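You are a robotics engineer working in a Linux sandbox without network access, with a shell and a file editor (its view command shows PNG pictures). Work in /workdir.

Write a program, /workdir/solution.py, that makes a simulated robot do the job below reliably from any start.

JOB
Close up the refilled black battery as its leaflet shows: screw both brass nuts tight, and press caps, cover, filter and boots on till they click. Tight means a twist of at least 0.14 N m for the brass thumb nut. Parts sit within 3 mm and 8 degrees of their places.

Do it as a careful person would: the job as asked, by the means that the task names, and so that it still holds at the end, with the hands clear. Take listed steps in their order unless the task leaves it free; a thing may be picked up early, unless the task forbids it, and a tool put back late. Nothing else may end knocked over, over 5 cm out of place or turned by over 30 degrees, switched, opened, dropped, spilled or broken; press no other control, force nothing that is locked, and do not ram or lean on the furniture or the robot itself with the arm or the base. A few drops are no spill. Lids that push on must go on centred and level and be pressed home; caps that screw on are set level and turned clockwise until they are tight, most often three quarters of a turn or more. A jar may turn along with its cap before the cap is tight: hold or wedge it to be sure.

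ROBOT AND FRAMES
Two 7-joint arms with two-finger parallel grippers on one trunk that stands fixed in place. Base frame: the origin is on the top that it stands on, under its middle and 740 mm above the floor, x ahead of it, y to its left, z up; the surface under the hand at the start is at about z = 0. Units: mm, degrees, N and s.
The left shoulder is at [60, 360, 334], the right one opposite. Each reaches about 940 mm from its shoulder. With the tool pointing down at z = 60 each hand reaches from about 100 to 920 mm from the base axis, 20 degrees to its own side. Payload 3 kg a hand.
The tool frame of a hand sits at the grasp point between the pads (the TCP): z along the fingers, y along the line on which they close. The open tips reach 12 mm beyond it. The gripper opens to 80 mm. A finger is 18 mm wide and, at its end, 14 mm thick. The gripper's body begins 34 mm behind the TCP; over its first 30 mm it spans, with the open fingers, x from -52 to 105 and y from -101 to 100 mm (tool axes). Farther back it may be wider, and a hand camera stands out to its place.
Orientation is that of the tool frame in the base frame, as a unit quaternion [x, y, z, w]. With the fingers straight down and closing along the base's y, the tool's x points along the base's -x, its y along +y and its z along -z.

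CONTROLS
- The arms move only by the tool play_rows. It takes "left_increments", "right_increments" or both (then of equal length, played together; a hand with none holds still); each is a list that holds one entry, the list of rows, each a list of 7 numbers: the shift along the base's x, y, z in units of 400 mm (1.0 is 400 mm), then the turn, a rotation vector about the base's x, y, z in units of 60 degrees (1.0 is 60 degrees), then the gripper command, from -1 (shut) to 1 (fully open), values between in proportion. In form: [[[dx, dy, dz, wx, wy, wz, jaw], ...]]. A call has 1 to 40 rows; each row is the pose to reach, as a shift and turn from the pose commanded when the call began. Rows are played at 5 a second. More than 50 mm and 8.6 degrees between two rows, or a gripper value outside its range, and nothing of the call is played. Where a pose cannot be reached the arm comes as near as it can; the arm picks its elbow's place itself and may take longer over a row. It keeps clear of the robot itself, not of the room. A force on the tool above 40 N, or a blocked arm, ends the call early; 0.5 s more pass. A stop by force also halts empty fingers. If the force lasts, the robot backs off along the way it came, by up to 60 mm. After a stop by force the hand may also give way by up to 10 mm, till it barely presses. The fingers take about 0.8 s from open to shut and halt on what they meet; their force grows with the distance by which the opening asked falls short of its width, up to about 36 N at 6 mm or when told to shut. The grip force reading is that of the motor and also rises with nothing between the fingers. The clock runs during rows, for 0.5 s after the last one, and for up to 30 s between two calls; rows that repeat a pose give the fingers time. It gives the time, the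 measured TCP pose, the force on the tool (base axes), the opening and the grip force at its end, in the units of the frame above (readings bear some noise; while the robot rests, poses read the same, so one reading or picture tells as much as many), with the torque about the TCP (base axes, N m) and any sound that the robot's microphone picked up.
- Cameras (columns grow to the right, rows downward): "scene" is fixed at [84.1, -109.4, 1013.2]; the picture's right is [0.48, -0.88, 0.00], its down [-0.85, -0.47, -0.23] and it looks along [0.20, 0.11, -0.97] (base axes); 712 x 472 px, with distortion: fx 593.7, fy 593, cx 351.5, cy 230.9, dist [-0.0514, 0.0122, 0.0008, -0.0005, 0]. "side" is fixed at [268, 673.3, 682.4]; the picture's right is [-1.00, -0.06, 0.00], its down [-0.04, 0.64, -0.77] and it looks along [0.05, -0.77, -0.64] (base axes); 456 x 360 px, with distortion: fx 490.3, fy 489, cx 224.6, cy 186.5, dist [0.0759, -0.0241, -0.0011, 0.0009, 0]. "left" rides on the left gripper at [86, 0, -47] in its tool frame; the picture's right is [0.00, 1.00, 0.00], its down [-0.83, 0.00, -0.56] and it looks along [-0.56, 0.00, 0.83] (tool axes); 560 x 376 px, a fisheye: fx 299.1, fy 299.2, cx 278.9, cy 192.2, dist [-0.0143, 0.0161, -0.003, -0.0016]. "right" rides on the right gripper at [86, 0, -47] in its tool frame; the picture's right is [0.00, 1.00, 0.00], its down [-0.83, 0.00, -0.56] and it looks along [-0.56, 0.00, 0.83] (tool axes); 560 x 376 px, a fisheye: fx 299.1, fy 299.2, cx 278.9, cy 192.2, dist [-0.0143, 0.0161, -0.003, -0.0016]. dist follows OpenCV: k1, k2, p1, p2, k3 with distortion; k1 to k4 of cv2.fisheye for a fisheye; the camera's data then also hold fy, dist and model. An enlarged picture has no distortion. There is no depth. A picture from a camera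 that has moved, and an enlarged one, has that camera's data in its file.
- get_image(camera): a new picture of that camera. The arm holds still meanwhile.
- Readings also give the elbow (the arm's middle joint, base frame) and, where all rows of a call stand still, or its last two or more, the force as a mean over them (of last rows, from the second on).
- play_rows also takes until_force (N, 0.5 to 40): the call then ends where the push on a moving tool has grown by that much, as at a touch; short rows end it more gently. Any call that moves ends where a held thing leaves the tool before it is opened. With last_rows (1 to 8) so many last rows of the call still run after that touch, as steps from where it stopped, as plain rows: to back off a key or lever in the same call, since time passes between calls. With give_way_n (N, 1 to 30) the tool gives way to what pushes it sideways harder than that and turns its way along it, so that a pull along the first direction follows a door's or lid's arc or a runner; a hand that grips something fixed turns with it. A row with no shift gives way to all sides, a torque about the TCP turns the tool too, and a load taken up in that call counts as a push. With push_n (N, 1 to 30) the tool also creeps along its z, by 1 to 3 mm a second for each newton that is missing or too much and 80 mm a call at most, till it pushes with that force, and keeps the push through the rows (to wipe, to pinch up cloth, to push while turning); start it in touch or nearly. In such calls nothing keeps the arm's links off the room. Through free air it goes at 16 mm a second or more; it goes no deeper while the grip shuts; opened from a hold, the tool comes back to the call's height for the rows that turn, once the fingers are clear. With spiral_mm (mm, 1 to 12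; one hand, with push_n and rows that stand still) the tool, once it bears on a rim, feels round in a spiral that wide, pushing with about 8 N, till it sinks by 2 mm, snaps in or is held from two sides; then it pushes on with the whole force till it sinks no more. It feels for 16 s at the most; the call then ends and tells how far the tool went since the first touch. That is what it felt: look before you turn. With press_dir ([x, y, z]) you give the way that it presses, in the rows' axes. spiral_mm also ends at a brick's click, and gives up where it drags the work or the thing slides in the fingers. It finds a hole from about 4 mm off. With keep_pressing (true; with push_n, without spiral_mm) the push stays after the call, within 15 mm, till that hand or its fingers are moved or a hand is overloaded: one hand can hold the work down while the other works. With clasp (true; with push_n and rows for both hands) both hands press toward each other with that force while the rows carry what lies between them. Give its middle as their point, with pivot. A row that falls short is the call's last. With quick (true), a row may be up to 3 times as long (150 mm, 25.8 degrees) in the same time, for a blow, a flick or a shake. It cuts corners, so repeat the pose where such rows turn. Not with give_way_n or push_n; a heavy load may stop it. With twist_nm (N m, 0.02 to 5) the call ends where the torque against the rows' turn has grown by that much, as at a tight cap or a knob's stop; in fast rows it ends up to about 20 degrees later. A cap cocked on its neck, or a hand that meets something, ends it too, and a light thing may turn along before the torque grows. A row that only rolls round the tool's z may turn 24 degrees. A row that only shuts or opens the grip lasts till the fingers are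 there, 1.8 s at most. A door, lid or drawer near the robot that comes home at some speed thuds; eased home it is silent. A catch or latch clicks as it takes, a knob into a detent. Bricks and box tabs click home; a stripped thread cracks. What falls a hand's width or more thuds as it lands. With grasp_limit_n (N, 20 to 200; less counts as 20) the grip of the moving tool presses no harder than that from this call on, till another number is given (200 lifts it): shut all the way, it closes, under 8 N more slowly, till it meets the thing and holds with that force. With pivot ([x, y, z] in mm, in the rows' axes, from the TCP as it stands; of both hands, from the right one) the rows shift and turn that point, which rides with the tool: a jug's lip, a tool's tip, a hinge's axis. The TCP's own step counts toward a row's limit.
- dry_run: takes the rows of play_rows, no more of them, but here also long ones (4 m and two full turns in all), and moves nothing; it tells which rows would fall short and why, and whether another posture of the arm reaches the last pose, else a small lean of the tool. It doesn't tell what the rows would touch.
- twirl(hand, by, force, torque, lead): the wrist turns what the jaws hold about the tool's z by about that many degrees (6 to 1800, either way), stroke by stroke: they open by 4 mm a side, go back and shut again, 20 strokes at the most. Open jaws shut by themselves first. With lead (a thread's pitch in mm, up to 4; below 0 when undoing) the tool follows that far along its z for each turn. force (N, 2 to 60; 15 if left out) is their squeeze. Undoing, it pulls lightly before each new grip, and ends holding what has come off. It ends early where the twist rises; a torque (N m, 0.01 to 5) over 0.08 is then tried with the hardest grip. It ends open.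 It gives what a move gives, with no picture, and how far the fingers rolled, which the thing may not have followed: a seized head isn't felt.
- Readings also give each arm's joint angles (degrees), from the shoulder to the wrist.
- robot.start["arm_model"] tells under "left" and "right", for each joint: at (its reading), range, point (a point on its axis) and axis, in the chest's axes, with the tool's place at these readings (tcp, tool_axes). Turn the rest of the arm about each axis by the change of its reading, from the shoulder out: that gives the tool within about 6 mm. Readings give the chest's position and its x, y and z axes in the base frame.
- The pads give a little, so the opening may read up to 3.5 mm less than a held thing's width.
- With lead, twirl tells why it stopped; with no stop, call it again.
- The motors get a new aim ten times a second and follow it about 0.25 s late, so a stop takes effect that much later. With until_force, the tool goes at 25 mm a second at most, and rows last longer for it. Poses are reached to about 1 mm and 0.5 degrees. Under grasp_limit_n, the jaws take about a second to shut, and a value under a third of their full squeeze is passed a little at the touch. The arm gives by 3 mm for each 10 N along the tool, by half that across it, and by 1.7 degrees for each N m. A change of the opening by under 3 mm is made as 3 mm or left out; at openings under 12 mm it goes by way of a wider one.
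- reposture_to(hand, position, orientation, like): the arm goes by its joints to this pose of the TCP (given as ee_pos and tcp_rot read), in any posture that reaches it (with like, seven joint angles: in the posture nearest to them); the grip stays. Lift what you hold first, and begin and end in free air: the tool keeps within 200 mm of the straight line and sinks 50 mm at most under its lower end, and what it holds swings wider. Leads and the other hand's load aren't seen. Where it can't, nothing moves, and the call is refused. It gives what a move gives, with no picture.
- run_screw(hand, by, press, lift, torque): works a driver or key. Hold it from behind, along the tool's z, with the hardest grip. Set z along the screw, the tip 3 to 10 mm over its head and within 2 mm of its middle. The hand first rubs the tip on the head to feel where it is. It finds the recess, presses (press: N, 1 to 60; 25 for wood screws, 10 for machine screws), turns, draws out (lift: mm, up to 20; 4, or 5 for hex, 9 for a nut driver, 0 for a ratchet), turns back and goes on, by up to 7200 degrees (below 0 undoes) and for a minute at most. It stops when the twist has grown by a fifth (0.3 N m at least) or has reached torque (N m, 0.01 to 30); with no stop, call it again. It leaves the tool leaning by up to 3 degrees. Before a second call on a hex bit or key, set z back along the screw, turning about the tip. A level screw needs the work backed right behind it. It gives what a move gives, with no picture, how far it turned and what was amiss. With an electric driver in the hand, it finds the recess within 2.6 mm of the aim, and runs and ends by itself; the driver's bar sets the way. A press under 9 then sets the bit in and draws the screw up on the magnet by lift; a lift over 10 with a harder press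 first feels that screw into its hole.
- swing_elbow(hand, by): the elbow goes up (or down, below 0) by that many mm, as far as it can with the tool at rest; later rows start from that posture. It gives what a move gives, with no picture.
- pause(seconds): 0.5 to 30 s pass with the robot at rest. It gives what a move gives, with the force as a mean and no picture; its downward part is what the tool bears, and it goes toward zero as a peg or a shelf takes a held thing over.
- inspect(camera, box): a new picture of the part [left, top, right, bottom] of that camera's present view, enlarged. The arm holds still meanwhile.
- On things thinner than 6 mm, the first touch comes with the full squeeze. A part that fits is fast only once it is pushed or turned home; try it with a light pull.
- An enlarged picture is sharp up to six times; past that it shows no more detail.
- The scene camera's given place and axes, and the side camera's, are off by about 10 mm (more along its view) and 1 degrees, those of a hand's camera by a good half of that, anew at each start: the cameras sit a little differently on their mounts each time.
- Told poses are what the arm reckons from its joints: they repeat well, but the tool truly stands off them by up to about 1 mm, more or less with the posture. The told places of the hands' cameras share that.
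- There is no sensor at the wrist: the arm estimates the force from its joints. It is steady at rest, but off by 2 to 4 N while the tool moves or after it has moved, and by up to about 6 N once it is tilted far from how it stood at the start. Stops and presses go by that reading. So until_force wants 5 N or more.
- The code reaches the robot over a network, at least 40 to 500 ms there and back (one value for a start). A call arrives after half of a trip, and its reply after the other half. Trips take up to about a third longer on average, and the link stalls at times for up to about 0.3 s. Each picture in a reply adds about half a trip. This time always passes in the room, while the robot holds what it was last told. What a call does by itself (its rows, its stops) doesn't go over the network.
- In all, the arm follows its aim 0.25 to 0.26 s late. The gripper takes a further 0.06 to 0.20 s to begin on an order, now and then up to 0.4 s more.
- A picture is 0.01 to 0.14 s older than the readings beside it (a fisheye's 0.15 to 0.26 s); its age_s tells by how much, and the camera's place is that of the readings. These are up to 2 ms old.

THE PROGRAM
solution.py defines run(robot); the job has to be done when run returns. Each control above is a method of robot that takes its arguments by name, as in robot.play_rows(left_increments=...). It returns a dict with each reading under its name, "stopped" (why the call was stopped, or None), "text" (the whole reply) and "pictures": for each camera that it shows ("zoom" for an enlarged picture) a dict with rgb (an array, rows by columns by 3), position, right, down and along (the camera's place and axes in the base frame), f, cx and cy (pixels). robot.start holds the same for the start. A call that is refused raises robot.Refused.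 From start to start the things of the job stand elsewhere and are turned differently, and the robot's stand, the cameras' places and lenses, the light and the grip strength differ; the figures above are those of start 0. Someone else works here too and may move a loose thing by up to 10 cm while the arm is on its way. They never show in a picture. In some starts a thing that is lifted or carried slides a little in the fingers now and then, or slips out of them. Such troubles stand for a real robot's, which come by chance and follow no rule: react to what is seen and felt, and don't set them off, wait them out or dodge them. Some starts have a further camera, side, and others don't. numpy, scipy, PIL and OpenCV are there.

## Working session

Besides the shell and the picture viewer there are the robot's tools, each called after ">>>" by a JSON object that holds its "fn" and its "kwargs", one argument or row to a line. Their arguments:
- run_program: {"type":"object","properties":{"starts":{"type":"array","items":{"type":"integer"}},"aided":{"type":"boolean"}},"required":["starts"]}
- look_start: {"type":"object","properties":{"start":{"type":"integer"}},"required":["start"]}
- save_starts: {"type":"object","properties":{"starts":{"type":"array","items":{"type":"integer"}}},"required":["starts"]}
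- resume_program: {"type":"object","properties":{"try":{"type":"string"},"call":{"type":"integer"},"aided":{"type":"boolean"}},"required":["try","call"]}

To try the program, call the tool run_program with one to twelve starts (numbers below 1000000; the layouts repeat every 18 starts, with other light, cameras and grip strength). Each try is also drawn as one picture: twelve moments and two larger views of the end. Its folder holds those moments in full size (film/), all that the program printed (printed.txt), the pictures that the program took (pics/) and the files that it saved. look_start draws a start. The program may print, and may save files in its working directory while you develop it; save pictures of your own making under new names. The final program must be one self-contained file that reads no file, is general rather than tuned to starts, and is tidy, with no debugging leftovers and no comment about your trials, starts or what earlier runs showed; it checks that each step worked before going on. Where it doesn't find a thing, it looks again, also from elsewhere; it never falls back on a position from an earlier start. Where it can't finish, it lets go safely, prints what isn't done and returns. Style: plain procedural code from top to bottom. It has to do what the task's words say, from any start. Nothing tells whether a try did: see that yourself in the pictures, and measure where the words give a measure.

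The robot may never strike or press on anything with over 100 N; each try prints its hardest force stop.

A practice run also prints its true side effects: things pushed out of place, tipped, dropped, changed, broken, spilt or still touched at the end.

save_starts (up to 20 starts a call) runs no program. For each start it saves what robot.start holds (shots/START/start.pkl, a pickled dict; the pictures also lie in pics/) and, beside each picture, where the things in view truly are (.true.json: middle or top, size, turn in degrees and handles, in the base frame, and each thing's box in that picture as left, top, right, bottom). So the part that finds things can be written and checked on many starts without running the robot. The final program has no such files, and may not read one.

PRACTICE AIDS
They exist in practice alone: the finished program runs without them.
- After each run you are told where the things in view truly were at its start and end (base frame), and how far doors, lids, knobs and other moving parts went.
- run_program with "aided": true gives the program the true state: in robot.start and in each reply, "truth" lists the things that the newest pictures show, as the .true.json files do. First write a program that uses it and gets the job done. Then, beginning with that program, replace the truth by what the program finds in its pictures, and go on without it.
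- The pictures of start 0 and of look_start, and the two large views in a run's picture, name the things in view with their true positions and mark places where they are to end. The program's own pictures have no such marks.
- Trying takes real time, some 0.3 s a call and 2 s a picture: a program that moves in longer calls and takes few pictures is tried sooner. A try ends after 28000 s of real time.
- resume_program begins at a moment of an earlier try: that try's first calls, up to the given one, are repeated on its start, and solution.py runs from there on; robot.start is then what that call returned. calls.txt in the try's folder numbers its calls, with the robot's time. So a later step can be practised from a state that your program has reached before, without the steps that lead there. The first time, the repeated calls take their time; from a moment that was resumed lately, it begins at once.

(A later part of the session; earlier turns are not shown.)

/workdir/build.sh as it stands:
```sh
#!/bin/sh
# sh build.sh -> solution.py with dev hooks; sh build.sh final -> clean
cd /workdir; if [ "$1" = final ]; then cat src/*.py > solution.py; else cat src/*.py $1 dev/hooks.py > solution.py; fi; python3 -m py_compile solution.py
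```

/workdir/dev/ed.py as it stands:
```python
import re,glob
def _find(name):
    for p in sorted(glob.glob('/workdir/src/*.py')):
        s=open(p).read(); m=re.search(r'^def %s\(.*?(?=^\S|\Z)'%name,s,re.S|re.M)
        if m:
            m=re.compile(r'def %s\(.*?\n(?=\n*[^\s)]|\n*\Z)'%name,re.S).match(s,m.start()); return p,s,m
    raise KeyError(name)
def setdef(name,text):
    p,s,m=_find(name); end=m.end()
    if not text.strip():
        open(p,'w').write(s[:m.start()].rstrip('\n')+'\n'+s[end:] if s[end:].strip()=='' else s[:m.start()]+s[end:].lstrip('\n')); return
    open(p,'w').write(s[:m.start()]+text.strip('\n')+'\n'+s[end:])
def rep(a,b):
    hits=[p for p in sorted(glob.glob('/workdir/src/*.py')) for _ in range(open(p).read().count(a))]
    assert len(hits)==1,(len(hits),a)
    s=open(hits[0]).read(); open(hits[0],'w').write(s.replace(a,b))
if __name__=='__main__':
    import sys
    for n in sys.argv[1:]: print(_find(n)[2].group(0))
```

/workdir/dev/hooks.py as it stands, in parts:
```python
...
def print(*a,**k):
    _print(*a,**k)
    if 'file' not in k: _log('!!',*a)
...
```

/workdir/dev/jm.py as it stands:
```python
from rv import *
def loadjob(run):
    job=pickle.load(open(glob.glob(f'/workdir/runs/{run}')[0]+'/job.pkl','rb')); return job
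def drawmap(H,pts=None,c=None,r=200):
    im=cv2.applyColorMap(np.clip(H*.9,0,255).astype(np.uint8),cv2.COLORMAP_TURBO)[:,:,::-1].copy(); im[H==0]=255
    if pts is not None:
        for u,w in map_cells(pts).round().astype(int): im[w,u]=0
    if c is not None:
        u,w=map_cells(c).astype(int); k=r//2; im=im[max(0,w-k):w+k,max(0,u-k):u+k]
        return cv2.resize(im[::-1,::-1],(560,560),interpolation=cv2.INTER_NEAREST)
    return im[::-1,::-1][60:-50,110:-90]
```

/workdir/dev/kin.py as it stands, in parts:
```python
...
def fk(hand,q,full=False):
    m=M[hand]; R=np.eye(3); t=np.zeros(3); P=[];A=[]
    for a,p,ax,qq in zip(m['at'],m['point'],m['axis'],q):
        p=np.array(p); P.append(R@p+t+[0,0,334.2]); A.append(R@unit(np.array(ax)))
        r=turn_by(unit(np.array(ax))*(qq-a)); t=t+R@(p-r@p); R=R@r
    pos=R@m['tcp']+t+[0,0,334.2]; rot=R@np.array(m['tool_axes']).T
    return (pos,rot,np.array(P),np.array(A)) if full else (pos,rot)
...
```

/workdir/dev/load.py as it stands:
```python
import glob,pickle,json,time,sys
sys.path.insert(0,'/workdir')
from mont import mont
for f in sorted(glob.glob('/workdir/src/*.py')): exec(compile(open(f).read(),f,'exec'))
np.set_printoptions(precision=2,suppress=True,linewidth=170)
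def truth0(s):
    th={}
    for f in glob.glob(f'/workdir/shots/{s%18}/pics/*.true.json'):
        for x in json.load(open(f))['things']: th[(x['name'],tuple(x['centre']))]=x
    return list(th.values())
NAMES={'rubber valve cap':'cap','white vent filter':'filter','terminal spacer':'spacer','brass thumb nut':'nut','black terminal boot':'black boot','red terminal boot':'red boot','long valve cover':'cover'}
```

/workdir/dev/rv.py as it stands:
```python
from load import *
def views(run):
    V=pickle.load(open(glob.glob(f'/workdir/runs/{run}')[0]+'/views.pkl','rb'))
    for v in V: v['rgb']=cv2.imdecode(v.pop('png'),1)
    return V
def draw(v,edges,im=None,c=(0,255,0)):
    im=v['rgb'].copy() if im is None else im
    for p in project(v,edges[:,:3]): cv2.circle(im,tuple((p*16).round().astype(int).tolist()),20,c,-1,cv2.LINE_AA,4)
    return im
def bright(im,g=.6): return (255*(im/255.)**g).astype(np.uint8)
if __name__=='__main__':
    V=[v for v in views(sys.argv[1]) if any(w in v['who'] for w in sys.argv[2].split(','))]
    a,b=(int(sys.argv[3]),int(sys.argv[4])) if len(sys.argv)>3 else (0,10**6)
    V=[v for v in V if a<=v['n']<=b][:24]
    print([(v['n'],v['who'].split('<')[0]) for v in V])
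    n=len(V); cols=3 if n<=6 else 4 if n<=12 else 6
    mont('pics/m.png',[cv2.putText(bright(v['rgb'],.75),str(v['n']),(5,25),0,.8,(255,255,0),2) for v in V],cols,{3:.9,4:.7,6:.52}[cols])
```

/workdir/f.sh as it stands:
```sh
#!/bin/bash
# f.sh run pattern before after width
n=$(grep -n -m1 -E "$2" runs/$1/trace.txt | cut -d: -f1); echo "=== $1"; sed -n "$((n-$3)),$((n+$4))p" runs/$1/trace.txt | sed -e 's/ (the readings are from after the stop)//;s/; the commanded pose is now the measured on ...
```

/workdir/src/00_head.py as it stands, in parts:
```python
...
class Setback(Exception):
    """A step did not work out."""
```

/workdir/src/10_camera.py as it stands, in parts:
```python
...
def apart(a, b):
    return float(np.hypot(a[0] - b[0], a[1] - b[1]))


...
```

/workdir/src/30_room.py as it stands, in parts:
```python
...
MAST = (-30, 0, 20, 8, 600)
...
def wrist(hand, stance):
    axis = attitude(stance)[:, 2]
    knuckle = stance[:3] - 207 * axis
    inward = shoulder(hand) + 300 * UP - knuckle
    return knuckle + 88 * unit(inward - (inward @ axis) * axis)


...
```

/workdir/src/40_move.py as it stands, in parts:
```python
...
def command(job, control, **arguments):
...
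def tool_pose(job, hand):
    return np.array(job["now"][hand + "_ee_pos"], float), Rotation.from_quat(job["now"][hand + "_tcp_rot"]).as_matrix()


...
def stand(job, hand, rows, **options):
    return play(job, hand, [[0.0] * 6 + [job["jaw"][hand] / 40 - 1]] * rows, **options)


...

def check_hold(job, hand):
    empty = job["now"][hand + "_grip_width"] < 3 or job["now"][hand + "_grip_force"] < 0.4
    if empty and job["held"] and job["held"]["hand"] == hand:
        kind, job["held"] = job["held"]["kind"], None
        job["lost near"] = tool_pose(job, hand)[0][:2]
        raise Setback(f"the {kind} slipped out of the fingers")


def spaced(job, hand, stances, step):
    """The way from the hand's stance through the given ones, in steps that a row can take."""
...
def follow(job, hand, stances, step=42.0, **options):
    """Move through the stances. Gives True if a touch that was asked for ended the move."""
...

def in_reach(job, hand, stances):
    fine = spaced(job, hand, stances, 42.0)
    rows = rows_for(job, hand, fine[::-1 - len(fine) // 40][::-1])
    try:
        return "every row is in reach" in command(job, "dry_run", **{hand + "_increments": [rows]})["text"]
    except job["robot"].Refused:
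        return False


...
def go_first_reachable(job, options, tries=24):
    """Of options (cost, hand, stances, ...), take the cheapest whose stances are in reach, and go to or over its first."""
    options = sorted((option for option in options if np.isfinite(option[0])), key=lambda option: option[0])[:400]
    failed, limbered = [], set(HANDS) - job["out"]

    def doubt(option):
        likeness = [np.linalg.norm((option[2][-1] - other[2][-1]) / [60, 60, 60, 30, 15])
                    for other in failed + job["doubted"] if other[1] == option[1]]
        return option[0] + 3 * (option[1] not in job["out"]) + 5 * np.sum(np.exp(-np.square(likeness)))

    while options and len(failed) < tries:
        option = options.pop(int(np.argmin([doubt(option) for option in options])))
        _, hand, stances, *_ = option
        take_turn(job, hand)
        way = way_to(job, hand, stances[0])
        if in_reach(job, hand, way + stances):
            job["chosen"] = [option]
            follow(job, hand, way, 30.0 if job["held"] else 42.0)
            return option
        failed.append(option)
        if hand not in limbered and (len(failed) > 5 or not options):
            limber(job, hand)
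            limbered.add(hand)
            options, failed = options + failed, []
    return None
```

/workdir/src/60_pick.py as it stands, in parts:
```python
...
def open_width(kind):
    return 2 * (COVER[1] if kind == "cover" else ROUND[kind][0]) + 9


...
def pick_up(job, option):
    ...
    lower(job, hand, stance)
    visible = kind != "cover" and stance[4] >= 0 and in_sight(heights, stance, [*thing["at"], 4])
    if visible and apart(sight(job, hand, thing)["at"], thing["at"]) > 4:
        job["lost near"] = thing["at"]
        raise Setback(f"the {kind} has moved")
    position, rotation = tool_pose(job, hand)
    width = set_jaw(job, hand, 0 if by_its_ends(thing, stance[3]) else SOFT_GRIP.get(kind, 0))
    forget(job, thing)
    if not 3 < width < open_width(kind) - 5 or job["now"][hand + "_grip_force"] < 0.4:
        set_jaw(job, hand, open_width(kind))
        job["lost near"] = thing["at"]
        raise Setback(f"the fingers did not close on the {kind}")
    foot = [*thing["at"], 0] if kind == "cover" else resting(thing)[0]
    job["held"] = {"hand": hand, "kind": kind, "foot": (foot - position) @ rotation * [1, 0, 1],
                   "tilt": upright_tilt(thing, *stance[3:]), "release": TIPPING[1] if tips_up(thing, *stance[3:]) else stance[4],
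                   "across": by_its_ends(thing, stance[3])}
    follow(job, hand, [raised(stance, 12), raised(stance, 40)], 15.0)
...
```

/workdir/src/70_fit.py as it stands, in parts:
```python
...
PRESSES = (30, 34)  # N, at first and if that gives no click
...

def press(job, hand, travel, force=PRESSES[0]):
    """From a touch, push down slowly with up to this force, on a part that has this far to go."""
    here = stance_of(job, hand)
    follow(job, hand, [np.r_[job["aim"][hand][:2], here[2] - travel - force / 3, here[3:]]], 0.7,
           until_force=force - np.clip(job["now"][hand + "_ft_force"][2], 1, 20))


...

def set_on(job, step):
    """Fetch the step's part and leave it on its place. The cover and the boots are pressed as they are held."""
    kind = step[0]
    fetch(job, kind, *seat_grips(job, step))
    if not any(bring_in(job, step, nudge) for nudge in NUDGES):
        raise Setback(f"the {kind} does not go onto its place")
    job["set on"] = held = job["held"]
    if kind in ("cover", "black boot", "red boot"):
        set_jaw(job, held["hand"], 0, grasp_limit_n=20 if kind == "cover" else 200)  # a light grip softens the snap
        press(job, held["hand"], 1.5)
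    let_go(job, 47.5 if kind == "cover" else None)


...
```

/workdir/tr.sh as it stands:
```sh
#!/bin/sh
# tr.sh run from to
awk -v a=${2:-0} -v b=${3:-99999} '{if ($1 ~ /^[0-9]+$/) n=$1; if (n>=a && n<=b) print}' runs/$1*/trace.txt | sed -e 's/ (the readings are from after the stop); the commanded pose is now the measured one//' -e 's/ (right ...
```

```bash
cd /workdir && for r in runs/02[478]*; do echo -n "$(basename $r) "; grep -A1 -E "sight (black|red) boot" $r/trace.txt | grep -E " pick_up.* w 2[0-5]" | sed -e 's/.* w //' | awk '{printf "%s/%s%s  ",$1,$2,(index($0,"left the")?"L":"")}'; echo; done | paste - - ; ./tr.sh 028_start47 651 656;  ./tr.sh 028_start47 688 697
```

```text
024_start19 22.2/3.6L  21.5/4.1L  	024_start20 22.6/3.1  22.6/3.2  
024_start21 22.3/2.9  22.3/2.7  	024_start26 
024_start31 	024_start34 22.0/2.4L  21.7/4.5L  
024_start44 22.3/3.0  	027_start26 22.8/2.6  
027_start31 22.6/3.1  22.4/3.2  	027_start40 22.8/4.1  22.4/3.6  
027_start42 	027_start45 22.8/3.4  22.5/3.5  
027_start46 23.0/2.9  22.7/2.4  	027_start48 22.7/3.2  22.4/2.2L  
027_start49 22.7/2.5  22.4/2.9  	028_start36 22.7/3.1  22.7/2.7  22.7/3.1  
028_start41 22.4/2.6  21.6/4.0L  	028_start42 20.3/1.6L  21.8/4.2L  22.6/3.4  
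028_start43 22.8/2.4  22.8/3.2  	028_start47 22.0/0.1L  21.2/5.3L  22.2/0.1L  21.2/2.6L  
028_start48 22.4/2.4L  22.9/4.1L  	028_start50 22.7/2.8  23.0/2.9  
028_start51 22.6/3.3  22.6/2.2  	028_start53 21.8/3.8L  22.4/3.4  
651 1267.1 lower<pick_up  l [208.5,-154.5,25.8] F [0.3,0.6,1.2] Tz 0.01 w 35.2 0.0  
  sight black boot [ 208.4 -154.8] 0.86
653 1268.8 pick_up<fetch  l [208.6,-154.5,25.9] F [0.2,0.7,1.4] Tz 0.01 w 21.2 5.3  row 2: the held thing left the tool; the commanded pose is now the measured one
654 1270.6 pick_up<fetch  l [208.3,-154.6,65.4] F [0.6,-1.8,1.5] Tz -0.02 w 21.2 5.7  
656 1274.0 go_over_seat<bring_in  l [270.2,-93.0,177.7] F [0.9,0.1,-0.1] Tz -0.11 w 21.2 5.9  
  chose (1.3,'left',[270.0,-93.0,119.0,-152.0,0.0],[12,10,53,137,-12,38,-78])
  battery [331.88 -64.6    0.07 178.37] 0.88 120
688 1330.1 pick_up<fetch  l [437.0,137.2,96.3] F [0.1,-2.0,-0.7] Tz -0.09 w 35.2 0.1  
  sight red boot [436.9 137.1] 0.82
690 1337.1 lower<pick_up  l [437.6,136.8,34.8] F [1.3,0.7,0.5] Tz 0.05 w 35.2 0.0  
691 1339.0 lower<pick_up  l [437.0,136.7,26.3] F [0.8,-0.5,-0.4] Tz 0.03 w 35.2 0.0  
  sight red boot [436.7 136.9] 0.93
693 1340.9 pick_up<fetch  l [437.0,136.7,26.6] F [1.1,0.1,0.2] Tz -0.08 w 21.2 2.6  row 2: the held thing left the tool; the commanded pose is now the measured one
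694 1342.6 pick_up<fetch  l [436.8,136.7,66.1] F [0.1,0.1,0.6] Tz -0.06 w 22.5 3.1  
696 1347.2 go_over_seat<bring_in  l [392.2,-96.8,177.2] F [1.0,-0.6,-0.1] Tz -0.02 w 22.8 3.9  
  chose (1.6,'left',[392.0,-97.0,118.0,-32.0,0.0],[16,19,38,123,-17,43,34])
  battery [331.62 -63.38   0.03 177.3 ] 0.95 130
```

```bash
cd /workdir && ./f.sh 028_start42 "black boot slipped" 6 12 200; grep -h -B1 "slipped out" runs/02[1-8]*/trace.txt | grep -v "^--" | sed -e 's/ (the readings are from after the stop)//;s/; the commanded pose is now the measured one//;s/Tz [-0-9.]* //;s/F \[[^]]*\]//' | paste - - | cut -c1-210
```

```text
=== 028_start42
  sight black boot [ 175.2 -141.2] 0.96
704 1428.6 lower<pick_up  l [175.1,-141.3,34.6] F [1.6,-0.7,0.0] w 35.1 0.1  
705 1430.5 lower<pick_up  l [175.5,-140.9,26.3] F [0.7,0.1,1.9] w 35.1 0.2  
  sight black boot [ 175.1 -141.4] 0.95
707 1433.1 pick_up  l [175.5,-140.9,26.3] F [1.6,-0.2,1.9] w 20.3 1.6  stopped in row 2: the held thing left the tool
708 1435.4 pick_up  l [175.0,-141.1,66.1] F [2.5,-0.4,-1.3] w 21.5 0.0  
!! black boot: the black boot slipped out of the fingers
710 1437.5 recover  l [175.3,-140.6,169.9] F [1.7,-0.7,-1.7] w 21.5 0.0  
712 1441.9 look_down<look_again  l [204.8,-171.9,333.7] F [1.7,-0.2,-1.5] w 21.5 0.0  
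  chose (0.5,'left',[205.0,-172.0,333.0,-46.0,34.0],[47,23,27,88,5,101,29])
713 1443.6 look_down<look_again  l [204.8,-171.9,333.6] F [1.6,-0.4,-1.6] w 80.0 0.0  
718 1455.1 fetch  l [175.7,-140.1,96.2] F [-0.7,-1.0,0.1] w 80.0 0.0  
  chose (0.4,'left',[175.0,-140.0,26.0,-186.0,0.0],[34,25,40,133,-31,32,-87])
719 1456.7 pick_up  l [175.7,-140.0,96.2] F [-0.5,-1.1,0.1] w 35.4 0.0  
  sight black boot [ 174.4 -140.9] 0.93
721 1462.9 lower<pick_up  l [174.4,-140.8,35.2] F [2.8,0.7,-0.1] w 35.4 0.0  
722 1464.9 lower<pick_up  l [174.9,-141.0,25.6] F [2.2,-0.4,0.8] w 35.4 0.1  
  sight black boot [ 174.4 -140.8] 1.0
724 1467.0 pick_up  l [174.9,-141.0,25.7] F [2.2,-0.4,0.9] w 21.8 4.2  stopped in row 2: the held thing left the tool
78 116.1 pick_up<fetch  l [440.0, 116.8, 84.4]  w 12.0 0.1  head pan, tilt: [-1.2, 68.0]	!! cap: the cap slipped out of the fingers
227 382.8 go_over_seat<bring_in  l [233.3, 34.1, 148.4]  w 11.8 0.0  heard: thud | stopped in row 5 (left hand): the held thing left the tool	!! cap: the cap slipped out of the fingers
346 488.6 go_over_seat<bring_in  l [238.0, -32.6, 163.1]  w 12.1 0.0  heard: thud | stopped in row 9 (left hand): the held thing left the tool	!! cap: the cap slipped out of the fingers
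445 755.7 take_posture<limber  r [413.0, -308.8, 349.1]  w 0.0 24.7  heard: thud | stopped in row 19 (right hand): the held thing left the tool	!! nut: the nut slipped out of the fingers
633 1210.1 pick_up<fetch  l [413.7, 24.2, 84.4]  w 0.0 29.5  stopped in row 5 (left hand): the held thing left the tool	!! nut: the nut slipped out of the fingers
76 104.5 go_over_seat<bring_in  l [350.8, 58.7, 67.7]  w 11.9 0.1  stopped in row 5 (left hand): the held thing left the tool	!! cap: the cap slipped out of the fingers
185 263.9 put_down<move_part  r [251.3, 207.0, 51.9]  w 12.0 0.0  stopped in row 13 (right hand): the held thing left the tool	!! cap: the cap slipped out of the fingers
325 498.9 go_over_seat<bring_in  r [314.6, 11.2, 248.6]  w 12.0 0.1  heard: thud	!! cap: the cap slipped out of the fingers
371 580.2 put_down<move_part  l [338.7, 278.3, 53.6]  w 12.2 0.0  	!! cap: the cap slipped out of the fingers
350 537.3 put_down<move_part  l [253.8, 472.4, 161.1]  w 15.1 0.0  stopped in row 4 (left hand): the held thing left the tool	!! cap: the cover slipped out of the fingers
249 373.1 pick_up<move_part  r [44.2, 74.7, 56.5]  w 12.1 0.1  stopped in row 4 (right hand): the held thing left the tool	!! cap: the cap slipped out of the fingers
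535 928.2 go_over_seat<bring_in  l [350.9, -167.1, 172.7]  w 0.0 30.6  heard: thud | stopped in row 17 (left hand): the held thing left the tool	!! nut: the nut slipped out of the fingers
216 369.2 put_down<move_part  r [422.8, -83.8, 116.5]  w 11.9 0.1  heard: thud | stopped in row 5 (right hand): the held thing left the tool	!! cap: the cap slipped out of the fingers
72 115.9 go_over_seat<bring_in  r [266.1, 210.5, 85.1]  w 12.2 0.1  stopped in row 3 (right hand): the held thing left the tool	!! cap: the cap slipped out of the fingers
206 367.8 put_down<move_part  r [255.5, 207.0, 204.1]  w 11.9 0.0  heard: thud | stopped in row 24 (right hand): the held thing left the tool	!! cap: the cap slipped out of the fingers
708 1435.4 pick_up<fetch  l [175.0, -141.1, 66.1]  w 21.5 0.0  	!! black boot: the black boot slipped out of the fingers
352 559.2 go_over_seat<bring_in  l [368.5, 83.9, 153.4]  w 0.0 22.3  heard: thud | stopped in row 5 (left hand): the held thing left the tool	!! nut: the nut slipped out of the fingers
569 999.2 go_over_seat<bring_in  r [356.5, 65.4, 162.5]  w 0.0 20.1  heard: thud | hardest press of base, trunk or arm so far: 43 N | stopped in row 11 (right hand): the held thing left the tool	!! nut: the nut
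250 402.1 pick_up<fetch  r [354.1, -143.3, 54.2]  w 12.0 0.1  stopped in row 5 (right hand): the held thing left the tool	!! cap: the cap slipped out of the fingers
```

```bash
cd /workdir && for r in runs/02[1-8]*; do grep -H "hardest press" $r/trace.txt | sed -e 's/runs.//;s/.trace.txt//;s/Tz [-0-9.]* //' | awk '{match($0,/so far: [0-9]+/); v=substr($0,RSTART,RLENGTH); if (v!=p) print; p=v}' | cut -c1-190; done
```

```text
028_start50:543 947.7 put_down<move_part  l [385.5, 246.6, 32.7] F [0.7, 1.3, 3.5] w 18.0 29.0  the left forearm leant on something, up to 40 N | hardest press of base, trunk or arm so far: 
028_start50:544 949.1 put_down<move_part  l [385.6, 246.6, 32.6] F [0.8, 1.1, 3.6] w 18.0 29.0  the left forearm leant on something, up to 43 N | hardest press of base, trunk or arm so far: grep: runs/025_start31/trace.txt: No such file or directory
```

```bash
cd /workdir && ./tr.sh 028_start50 526 550 230; cat dev/kin.py | head -40; grep -c "leant on" runs/0*/trace.txt 2>/dev/null | grep -v ":0"
```

```text
527 908.9 look_down<look_again  l [425.9,164.2,333.0] F [-1.7,0.4,1.5] Tz -0.13 w 26.6 0.0  
  chose (0.4,'left',[426.0,164.0,333.0,-18.0,34.0],[10,-1,16,118,5,97,7])
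528 910.5 look_down<look_again  l [425.9,164.2,332.8] F [-1.8,0.6,1.9] Tz -0.14 w 79.9 0.1  
  chose None
533 921.8 move_part<fetch  l [396.8,167.2,156.4] F [0.1,-0.2,1.3] Tz -0.18 w 79.9 0.0  
534 924.8 move_part<fetch  l [387.4,168.1,85.7] F [-0.2,-0.9,1.2] Tz -0.05 w 79.9 0.0  
  chose (-1.4,'left',[388.0,168.0,16.0,-215.0,-26.0],[31,13,0,142,-2,51,-182])
535 926.5 pick_up<move_part  l [387.5,168.1,85.8] F [-0.2,-0.8,1.0] Tz -0.04 w 27.4 0.1  
  sight nut [382.8 171.3] 0.86
537 933.2 lower<pick_up  l [388.1,168.1,24.7] F [-0.7,-0.1,2.6] Tz -0.12 w 27.4 0.0  
538 934.9 lower<pick_up  l [387.5,167.4,16.3] F [-1.1,0.3,1.9] Tz -0.08 w 27.4 0.0  
539 936.3 pick_up<move_part  l [387.6,167.4,16.4] F [-1.0,0.4,1.9] Tz -0.08 w 18.0 29.0  
540 938.0 pick_up<move_part  l [388.0,167.7,56.7] F [-0.1,0.8,-0.5] Tz -0.22 w 18.0 29.2  
542 945.9 put_down<move_part  l [384.8,246.8,50.9] F [1.0,-0.1,0.0] Tz 0.19 w 18.0 29.2  
  chose (3.5,'left',[385.0,248.0,15.0,-90.0,50.0],[112,55,-61,146,19,47,-62])
543 947.7 put_down<move_part  l [385.5,246.6,32.7] F [0.7,1.3,3.5] Tz 0.26 w 18.0 29.0  the left forearm leant on something,up to 40 N | hardest press of base,trunk or arm so far: 38 N | row 6: the arm was blocked (forearm on some
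544 949.1 put_down<move_part  l [385.6,246.6,32.6] F [0.8,1.1,3.6] Tz 0.28 w 18.0 29.0  the left forearm leant on something,up to 43 N | hardest press of base,trunk or arm so far: 43 N | row 4: the arm was blocked (forearm on some
545 950.5 let_go<put_down  l [385.7,246.5,32.6] F [0.9,1.4,3.9] Tz 0.28 w 27.0 0.1  the left forearm leant on something,up to 17 N | hardest press of base,trunk or arm so far: 43 N
546 952.8 put_down<move_part  l [385.7,246.5,32.6] F [0.8,1.2,3.7] Tz 0.28 w 27.0 0.0  the left forearm leant on something,up to 5 N | hardest press of base,trunk or arm so far: 43 N
548 954.5 put_down<move_part  l [386.1,246.1,94.7] F [0.4,0.8,-0.1] Tz 0.16 w 27.0 0.0  the left forearm leant on something,up to 5 N | hardest press of base,trunk or arm so far: 43 N
550 958.8 look_down<look_again  l [427.4,242.8,333.2] F [0.1,-0.1,-0.7] Tz -0.23 w 27.0 0.0  hardest press of base,trunk or arm so far: 43 N
  chose (0.3,'left',[427.0,244.0,333.0,-11.0,34.0],[106,44,-105,121,28,108,-28])
from load import *
M=pickle.load(open('/workdir/shots/8/start.pkl','rb'))['arm_model']
def fk(hand,q,full=False):
    m=M[hand]; R=np.eye(3); t=np.zeros(3); P=[];A=[]
    for a,p,ax,qq in zip(m['at'],m['point'],m['axis'],q):
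        p=np.array(p); P.append(R@p+t+[0,0,334.2]); A.append(R@unit(np.array(ax)))
        r=turn_by(unit(np.array(ax))*(qq-a)); t=t+R@(p-r@p); R=R@r
    pos=R@m['tcp']+t+[0,0,334.2]; rot=R@np.array(m['tool_axes']).T
    return (pos,rot,np.array(P),np.array(A)) if full else (pos,rot)
def ik(hand,stance,like,w=.02):
    lo,hi=np.array(M[hand]['range']).T
    def res(q):
        p,r=fk(hand,q); return np.r_[p-stance[:3],3*Rotation.from_matrix(r@attitude(stance).T).as_rotvec(degrees=True),w*(q-like)]
    s=least_squares(res,np.clip(like,lo+1,hi-1),bounds=(lo,hi)); return s.x,np.linalg.norm(s.fun[:6])
if __name__=='__main__':
    for rest in ([420,520,560,24,0],[480,470,520,15,0],[470,450,540,13,0]):
      for like in ([-24,-25,0,105,0,100,0],[-90,15,80,100,-15,85,0],[-110,15,100,100,-15,85,0]):
        q,e=ik('left',np.array(rest,float),np.array(like,float)); print(rest,q.round(),round(e,1),fk('left',q,1)[2][3].round(),fk('right',q)[0].round())
runs/018_start12/trace.txt:1
runs/028_start50/trace.txt:5
```

```bash
cd /workdir/dev && grep -m1 "leant on" ../runs/028_start50/trace.txt | cut -c150-500; cat > t14.py <<'E'
from kin import *
from jm import *
p,r,P,A=fk('left',[112,55,-61,146,19,47,-62],True)
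print(p.round()); print(P.round()); print(A.round(2))
st=np.array([385,248,51,-90,50.]); print(wrist('left',st))
V=pickle.load(open('/workdir/runs/028_start50/views.pkl','rb'))
v=[v for v in V if v['n']>=535][0]
for t in v['truth']: print(t)
print(v['battery'])
E
python3 t14.py | cut -c1-200; ls ../runs/028_start50/film
```

```text
 press of base, trunk or arm so far: 38 N | stopped in row 6 (left hand): the arm was blocked (forearm on something outside); the commanded pose is now the measured one
[384. 245.  50.]
[[ 60. 360. 334.]
 [ 60. 360. 334.]
 [-37. 120. 515.]
 [ 21.  72. 483.]
 [305. 113. 214.]
 [305. 113. 214.]
 [383. 168. 114.]]
[[ 0.    0.   -1.  ]
 [ 0.93 -0.37  0.  ]
 [ 0.31  0.76 -0.57]
 [ 0.64  0.28  0.72]
 [-0.65 -0.3   0.7 ]
 [ 0.47  0.56  0.68]
 [-0.   -0.77  0.64]]
[338.27 137.36 241.18]
{'name': 'refilled battery', 'centre': [297.0, -20.0, 58.0], 'size': [150.0, 87.0, 115.0], 'yaw': -89.0, 'tilt': 0, 'foot_top_z': [0.0, 115.0]}
{'name': 'terminal spacer', 'centre': [327.0, -80.0, 99.0], 'size': [14.0, 14.0, 9.0], 'yaw': 135.0, 'tilt': 0, 'foot_top_z': [94.0, 103.0]}
{'name': 'terminal spacer', 'centre': [326.0, 41.0, 98.0], 'size': [14.0, 14.0, 9.0], 'yaw': -58.0, 'tilt': 0, 'foot_top_z': [94.0, 103.0]}
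{'name': 'rubber valve cap', 'centre': [278.0, 16.0, 86.0], 'size': [14.0, 14.0, 11.0], 'yaw': 102.0, 'tilt': 0, 'foot_top_z': [80.0, 91.0]}
{'name': 'rubber valve cap', 'centre': [278.0, 39.0, 86.0], 'size': [14.0, 14.0, 11.0], 'yaw': -25.0, 'tilt': 0, 'foot_top_z': [80.0, 91.0]}
{'name': 'rubber valve cap', 'centre': [279.0, -55.0, 86.0], 'size': [14.0, 14.0, 11.0], 'yaw': -17.0, 'tilt': 0, 'foot_top_z': [80.0, 91.0]}
{'name': 'rubber valve cap', 'centre': [278.0, -8.0, 86.0], 'size': [14.0, 14.0, 11.0], 'yaw': -116.0, 'tilt': 0, 'foot_top_z': [80.0, 91.0]}
{'name': 'rubber valve cap', 'centre': [279.0, -78.0, 86.0], 'size': [14.0, 14.0, 11.0], 'yaw': 12.0, 'tilt': 0, 'foot_top_z': [80.0, 91.0]}
{'name': 'rubber valve cap', 'centre': [278.0, -31.0, 86.0], 'size': [14.0, 14.0, 11.0], 'yaw': 85.0, 'tilt': 0, 'foot_top_z': [80.0, 91.0]}
{'name': 'long valve cover', 'centre': [278.0, -20.0, 87.0], 'size': [147.0, 44.0, 15.0], 'yaw': 91.0, 'tilt': 0, 'foot_top_z': [80.0, 95.0]}
{'name': 'white vent filter', 'centre': [328.0, -19.0, 95.0], 'size': [16.0, 16.0, 18.0], 'yaw': 127.0, 'tilt': 0, 'foot_top_z': [86.0, 104.0]}
{'name': 'brass thumb nut', 'centre': [383.0, 171.0, 9.0], 'size': [18.0, 18.0, 11.0], 'yaw': -105.0, 'tilt': 90, 'foot_top_z': [-4.0, 22.0]}
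{'name': 'brass thumb nut', 'centre': [327.0, 42.0, 108.0], 'size': [18.0, 18.0, 11.0], 'yaw': 26.0, 'tilt': 0, 'foot_top_z': [103.0, 114.0]}
{'name': 'red terminal boot', 'centre': [295.0, -180.0, 15.0], 'size': [26.0, 26.0, 29.0], 'yaw': 78.0, 'tilt': 0, 'foot_top_z': [0.0, 29.0]}
{'name': 'black terminal boot', 'centre': [418.0, -137.0, 15.0], 'size': [26.0, 26.0, 29.0], 'yaw': -4.0, 'tilt': 0, 'foot_top_z': [0.0, 29.0]}
{'name': 'corroded battery', 'centre': [268.0, 345.0, 53.0], 'size': [47.0, 47.0, 106.0], 'yaw': -96.0, 'tilt': 0, 'foot_top_z': [0.0, 106.0]}
[297.57 -19.5   -0.31 270.63]
00_0s.png
01_49s.png
02_84s.png
03_141s.png
04_220s.png
05_309s.png
06_478s.png
07_620s.png
08_768s.png
09_946s.png
10_1104s.png
11_1323s.png
```

```bash
cd /workdir/dev && cat > g3.py <<'E'
from kin import *
import re,glob,sys
rows=[]
for f in sorted(sum([glob.glob(f'/workdir/runs/{r}*/trace.txt') for r in sys.argv[1:]],[])):
    last=''
    for l in open(f):
        m=re.match(r"  chose \(([-\d.]+), '(\w+)', (\[.*?\]), (\[.*?\])",l)
        if m:
            q=eval(m[4]); P=fk(m[2],q,True)[2]
            rows.append((round(apart(P[3],MAST)),f.split('/')[3],last.split()[0],last.split()[2][:22],m[2][0],[int(x) for x in eval(m[3])],q,P[3].round().astype(int).tolist()))
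        elif l[0].isdigit() and ' dry ' not in l: last=l
rows.sort(); print(len(rows),np.percentile([r[0] for r in rows],[.5,1,2,5,10,25,50]))
for r in rows[:28]: print(*r)
E
python3 g3.py 021 024 027 028 | sed 's/, /,/g'; python3 -c "
import pickle; s=pickle.load(open('/workdir/shots/8/start.pkl','rb')); print(s['arm_model']['left']['range'])"
```

```text
2087 [118.86 142.   163.72 216.   258.   299.   330.  ]
85 021_start21 369 fetch<set_on l [365,-173,22,-12,0] [-66,-54,121,109,59,54,14] [11,75,486]
88 028_start50 542 put_down<move_part l [385,248,15,-90,50] [112,55,-61,146,19,47,-62] [21,72,483]
89 027_start26 357 put_down<move_part l [252,88,17,0,40] [-62,-54,110,142,70,90,-10] [1,83,497]
101 027_start26 418 put_down<move_part l [296,89,20,30,20] [-51,-55,104,151,88,73,13] [-48,99,499]
102 028_start51 272 put_down<move_part l [349,-132,16,-150,50] [106,47,-37,113,-31,46,-49] [32,81,502]
103 024_start26 347 put_down<move_part l [296,89,20,30,20] [-51,-54,104,151,87,72,13] [-46,102,504]
105 027_start31 633 move_part<fetch l [316,-247,16,-90,-10] [-73,-47,137,105,56,40,-59] [34,83,506]
106 027_start31 526 fetch<set_on l [424,-233,14,18,0] [-78,-65,122,88,60,63,47] [65,47,428]
110 021_start18 287 put_down<move_part r [219,196,17,0,-18] [-60,-42,140,122,19,24,70] [-23,-110,527]
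110 028_start36 238 put_down<move_part r [219,198,17,0,-18] [-60,-42,140,122,20,24,69] [-23,-110,527]
118 027_start46 375 put_down<move_part l [370,217,23,-90,50] [110,46,-60,145,8,50,-51] [40,95,524]
120 028_start50 239 fetch<set_on r [364,206,18,77,0] [-78,-48,135,104,44,48,-41] [60,-80,502]
121 021_start35 523 fetch<set_on l [394,-240,14,-132,0] [-81,-56,132,91,49,56,-97] [75,61,465]
125 024_start44 398 put_down<move_part l [310,103,20,-30,20] [-60,-42,112,145,58,59,-28] [9,119,548]
130 027_start31 478 fetch<set_on l [193,-185,14,-84,0] [-57,-37,135,122,43,39,-36] [-20,130,552]
132 027_start49 444 fetch<set_on l [193,-185,14,-84,0] [-58,-36,135,122,42,39,-36] [-14,131,556]
135 021_start35 604 move_part<fetch l [368,-87,17,-18,30] [-81,-54,122,104,55,86,-1] [85,71,485]
137 021_start18 301 fetch<set_on r [220,196,15,138,0] [-70,-34,145,119,33,37,-86] [25,-125,558]
137 024_start21 660 move_part<fetch l [322,-47,28,-6,20] [-67,-39,119,126,55,65,9] [37,120,555]
138 028_start36 252 fetch<set_on r [220,198,15,132,0] [-71,-34,145,119,33,37,-80] [29,-125,558]
142 024_start44 422 put_down<move_part l [339,249,19,-105,54] [-67,-37,122,157,-18,39,-38] [36,125,560]
142 027_start31 511 go_over_seat<bring_in l [350,-43,110,18,0] [-45,-44,98,133,56,56,35] [-43,141,554]
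143 021_start18 209 put_down<move_part r [159,151,16,15,-10] [-60,-32,145,133,27,18,50] [-11,-142,566]
144 028_start36 187 put_down<move_part r [160,153,16,15,-10] [-64,-31,149,134,19,17,55] [0,-141,569]
145 024_start21 668 put_down<move_part l [341,71,28,-15,20] [-70,-39,117,138,55,59,-12] [51,121,556]
146 027_start46 216 put_down<move_part r [160,164,16,45,-10] [-71,-30,156,134,23,12,21] [19,-138,570]
148 021_start29 463 go_over_seat<bring_in l [392,-98,118,-52,0] [-64,-36,116,121,43,50,-26] [32,134,569]
153 027_start46 231 fetch<set_on r [161,164,15,60,0] [-58,-30,140,128,36,34,-6] [-8,-152,576]
[[-164.0, 164.0], [-99.0, 99.0], [-164.0, 164.0], [6.0, 174.0], [-164.0, 164.0], [-33.0, 179.0], [-209.0, 119.0]]
```

View /workdir/runs/028_start50/film/09_946s.png

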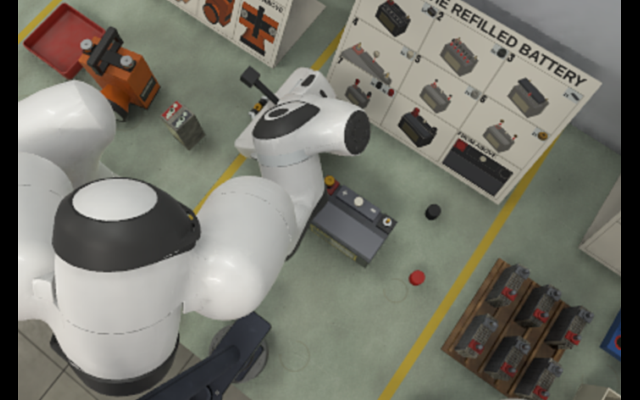

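```bash
cd /workdir && sed -n 540,544p runs/028_start50/calls.txt | cut -c1-120; cat > dev/x7.py <<'E'

def run(robot):
    print(robot.start['left_elbow'],robot.start['left_ee_pos'],robot.start['left_joint angles'])
    for by in (90,90,90):
        try:
            r=robot.swing_elbow(hand='left',by=by); print(r['t'],r['left_elbow'],r['left_ee_pos'],r['left_joint angles'],r['stopped'],[l for l in r['text'].split('\n') if not l.startswith(('left','right','chest'))])
        except robot.Refused as e: print('refused',e)
E
sh build.sh dev/x7.py
```

```text
540 938.0 s play_rows
541 939.6 s dry_run
542 945.9 s play_rows
543 947.7 s play_rows
544 949.1 s play_rows
```

>>> {"fn": "resume_program", "kwargs": {
  "try": "028_start50",
  "call": 542,
  "aided": true
}}

```text
start 50: the program ran to its end; ended at 950 s after 3 calls; force stops 0; side effects: sb nut0 is still touched; picture: runs/029_start50/film.png
truly, at the start (base frame, mm): refilled battery middle [298.0, -20.0, 58.0], turned -90.0 degrees; terminal spacer middle [219.0, 86.0, 5.0], turned 131.0 degrees; terminal spacer middle [399.0, -193.0, 5.0], turned -58.0 degrees; rubber valve cap middle [269.0, 165.0, 6.0], turned 148.0 degrees; rubber valve cap middle [235.0, 239.0, 6.0], turned -2.0 degrees; rubber valve cap middle [408.0, 26.0, 6.0], turned 53.0 degrees; rubber valve cap middle [218.0, 131.0, 6.0], turned -122.0 degrees; rubber valve cap middle [249.0, -143.0, 6.0], turned -48.0 degrees; rubber valve cap middle [435.0, 171.0, 6.0], turned 19.0 degrees; long valve cover middle [365.0, 206.0, 7.0], turned 77.0 degrees; white vent filter middle [168.0, -90.0, 9.0], turned 133.0 degrees; brass thumb nut middle [385.0, 99.0, 6.0], turned -145.0 degrees; brass thumb nut middle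 [189.0, -175.0, 6.0], turned 137.0 degrees; red terminal boot middle [295.0, -180.0, 15.0], turned 78.0 degrees; black terminal boot middle [418.0, -137.0, 15.0], turned -4.0 degrees; leaflet middle [602.0, -21.0, 133.0], turned -89.0 degrees
truly, at the end (base frame, mm): refilled battery middle [297.0, -20.0, 58.0], turned -89.0 degrees; terminal spacer middle [327.0, -80.0, 99.0], turned 135.0 degrees; terminal spacer middle [326.0, 41.0, 98.0], turned -58.0 degrees; rubber valve cap middle [278.0, 16.0, 86.0], turned 102.0 degrees; rubber valve cap middle [278.0, 39.0, 86.0], turned -25.0 degrees; rubber valve cap middle [279.0, -55.0, 86.0], turned -17.0 degrees; rubber valve cap middle [278.0, -8.0, 86.0], turned -116.0 degrees; rubber valve cap middle [279.0, -78.0, 86.0], turned 12.0 degrees; rubber valve cap middle [278.0, -31.0, 86.0], turned 85.0 degrees; long valve cover middle [278.0, -20.0, 87.0], turned 91.0 degrees; white vent filter middle [328.0, -19.0, 95.0], turned 127.0 degrees; brass thumb nut middle [385.0, 253.0, 43.0], turned 48.0 degrees; brass thumb nut middle [327.0, 42.0, 108.0], turned 26.0 degrees; red terminal boot middle [295.0, -180.0, 15.0], turned 78.0 degrees; black terminal boot middle [418.0, -137.0, 15.0], turned -4.0 degrees; corroded battery middle [268.0, 345.0, 53.0], turned -96.0 degrees
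[23.0, 72.0, 484.0] [384.8, 246.7, 50.6] [111.7, 54.8, -61.1, 146.1, 18.6, 46.8, -62.5]
947.5 [121.9, 142.0, 569.2] [385.3, 247.2, 50.1] [89.9, 33.1, -48.7, 146.2, -17.6, 46.4, -35.4] None ['t: 947.5']
949.0 [182.0, 205.0, 595.0] [385.2, 247.4, 50.9] [61.9, 23.3, -24.8, 144.5, -36.6, 53.5, -21.4] None ['t: 949.0']
950.0 [182.0, 204.0, 594.2] [384.9, 247.3, 50.3] [62.0, 23.5, -24.9, 144.5, -36.6, 53.4, -21.4] None ['t: 950.0']
```

```bash
cd /workdir/dev && cat > /tmp/e.py <<'E'
import sys; sys.path.insert(0,'/workdir/dev')
from ed import *
rep('''def in_reach(job, hand, stances):''','''def travel(job, hand, way):
    """Follow a way through free air in stages, and lift the elbow whenever it comes near the mast."""
    def gap():
        return apart(job["now"][hand + "_elbow"], MAST)

    fine = spaced(job, hand, way, 30.0 if job["held"] else 40.0)
    while fine:
        count = max(4, int((gap() - 100) / 13))
        follow(job, hand, fine[:count])
        fine = fine[count:]
        if gap() < 185:
            command(job, "swing_elbow", hand=hand, by=150)


def in_reach(job, hand, stances):''')
rep('''            follow(job, hand, way, 30.0 if job["held"] else 42.0)
''','''            travel(job, hand, way)
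''')
setdef('check_hold','''
def grips_something(job, hand):
    """Whether the fingers bear on a thing. On rubber their force comes and goes, so a low reading is taken twice."""
    def bearing_on():
        return job["now"][hand + "_grip_width"] > 3 and job["now"][hand + "_grip_force"] > 0.4

    if not bearing_on():
        stand(job, hand, 3)
    return bearing_on()


def check_hold(job, hand):
    if job["held"] and job["held"]["hand"] == hand and not grips_something(job, hand):
        kind, job["held"] = job["held"]["kind"], None
        job["lost near"] = tool_pose(job, hand)[0][:2]
        raise Setback(f"the {kind} slipped out of the fingers")
''')
rep('''    if not 3 < width < open_width(kind) - 5 or job["now"][hand + "_grip_force"] < 0.4:''','''    if width > open_width(kind) - 5 or not grips_something(job, hand):''')
rep('''def set_on(job, step):''','''def set_on(job, step, clicks):''')
rep('''        press(job, held["hand"], 1.5)
''','''        for force in (16, 23, PRESSES[0]):
            if job["clicks"] < clicks:
                press(job, held["hand"], 1.5, force)
''')
rep('''        set_on(job, step)
''','''        set_on(job, step, clicks)
''')
rep('def press(job, hand, travel, force=PRESSES[0]):','def press(job, hand, travel, force):')
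E
python3 /tmp/e.py; cd ..; sh build.sh; for r in 028_start41 028_start53 028_start43; do echo $r; grep -B7 "== STEP red" runs/$r/trace.txt | sed -e 's/ (the readings are from after the stop)//;s/; the commanded pose is now the measured one//;s/Tz [-0-9.]* //' | cut -c1-170 | head -6; done
```

```text
028_start41
613 1140.0 bring_in<set_on  l [281.8, -71.3, 142.6] F [-1.8, -1.3, -1.9] w 24.6 14.5  
614 1142.5 bring_in<set_on  l [282.1, -71.0, 134.2] F [-1.7, -1.9, -0.1] w 24.9 14.4  
615 1145.5 bring_in<set_on  l [282.3, -71.4, 117.0] F [-2.4, -1.0, -0.7] w 24.9 14.6  stopped in row 12 (left hand): TOUCH
616 1146.8 set_on  l [282.3, -71.4, 117.0] F [-2.2, -1.1, -0.5] w 24.4 33.7  
617 1150.5 press<set_on  l [282.1, -71.0, 115.9] F [-1.7, 0.4, 1.0] w 24.4 33.7  heard: snap | stopped in row 15 (left hand): TOUCH
618 1151.8 let_go<set_on  l [282.2, -71.1, 115.8] F [-1.3, -1.2, -0.6] w 35.4 0.0  
028_start53
758 1386.2 bring_in<set_on  l [250.3, -120.4, 141.9] F [-0.2, 0.1, 0.5] w 24.8 22.9  
759 1388.6 bring_in<set_on  l [250.4, -120.1, 134.0] F [-0.7, 0.7, 1.0] w 24.8 22.1  
760 1391.5 bring_in<set_on  l [250.6, -120.7, 116.8] F [-0.3, 0.4, 4.0] w 24.8 22.4  stopped in row 11 (left hand): TOUCH
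761 1392.9 set_on  l [250.7, -120.7, 116.8] F [-0.2, 0.4, 3.7] w 24.7 42.2  
762 1396.8 press<set_on  l [250.6, -120.5, 115.8] F [-1.0, 0.7, 3.4] w 24.7 43.0  heard: snap | stopped in row 16 (left hand): TOUCH
763 1398.0 let_go<set_on  l [250.6, -120.5, 115.8] F [-0.8, 0.0, 3.3] w 34.7 0.2  
028_start43
610 1130.8 bring_in<set_on  r [126.6, 80.5, 141.6] F [-1.0, -0.4, -0.4] w 24.8 9.4  
611 1133.3 bring_in<set_on  r [126.6, 80.8, 133.4] F [-1.8, -0.6, -0.3] w 25.0 9.6  
612 1136.5 bring_in<set_on  r [126.7, 80.7, 116.9] F [-0.6, -1.0, -0.8] w 25.0 9.9  stopped in row 12 (right hand): TOUCH
613 1137.8 set_on  r [126.7, 80.7, 116.9] F [-0.9, -1.0, -1.0] w 24.8 28.8  
614 1141.5 press<set_on  r [126.8, 80.5, 115.4] F [-1.3, -2.2, 0.1] w 24.5 29.2  heard: snap | stopped in row 15 (right hand): TOUCH
615 1142.9 let_go<set_on  r [126.8, 80.5, 115.3] F [-1.3, -0.5, -1.1] w 34.5 0.0  
```

```bash
cd /workdir/dev && cat > /tmp/e.py <<'E'
import sys; sys.path.insert(0,'/workdir/dev')
from ed import *
rep('def press(job, hand, travel, force):','def press(job, hand, depth, force):')
rep('here[2] - travel - force / 3','here[2] - depth - force / 3')
E
python3 /tmp/e.py; cd ..; sh build.sh; cp -r src /tmp/src_bak5
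cat > sum.sh <<'E'
#!/bin/bash
# sum.sh RUN : oddities in the traces
for r in runs/$1*; do echo "$(basename $r): leant $(grep -c 'leant on' $r/trace.txt) limit $(grep -c 'passed its limit' $r/trace.txt) swing $(grep -c swing_elbow $r/trace.txt) refused $(grep -c REFUSED $r/trace.txt) thud $(grep -c 'thud' $r/trace.txt) $(grep '^cpu' $r/trace.txt | cut -c1-8)"; done
E
chmod +x sum.sh
```

```text
(no output)
```

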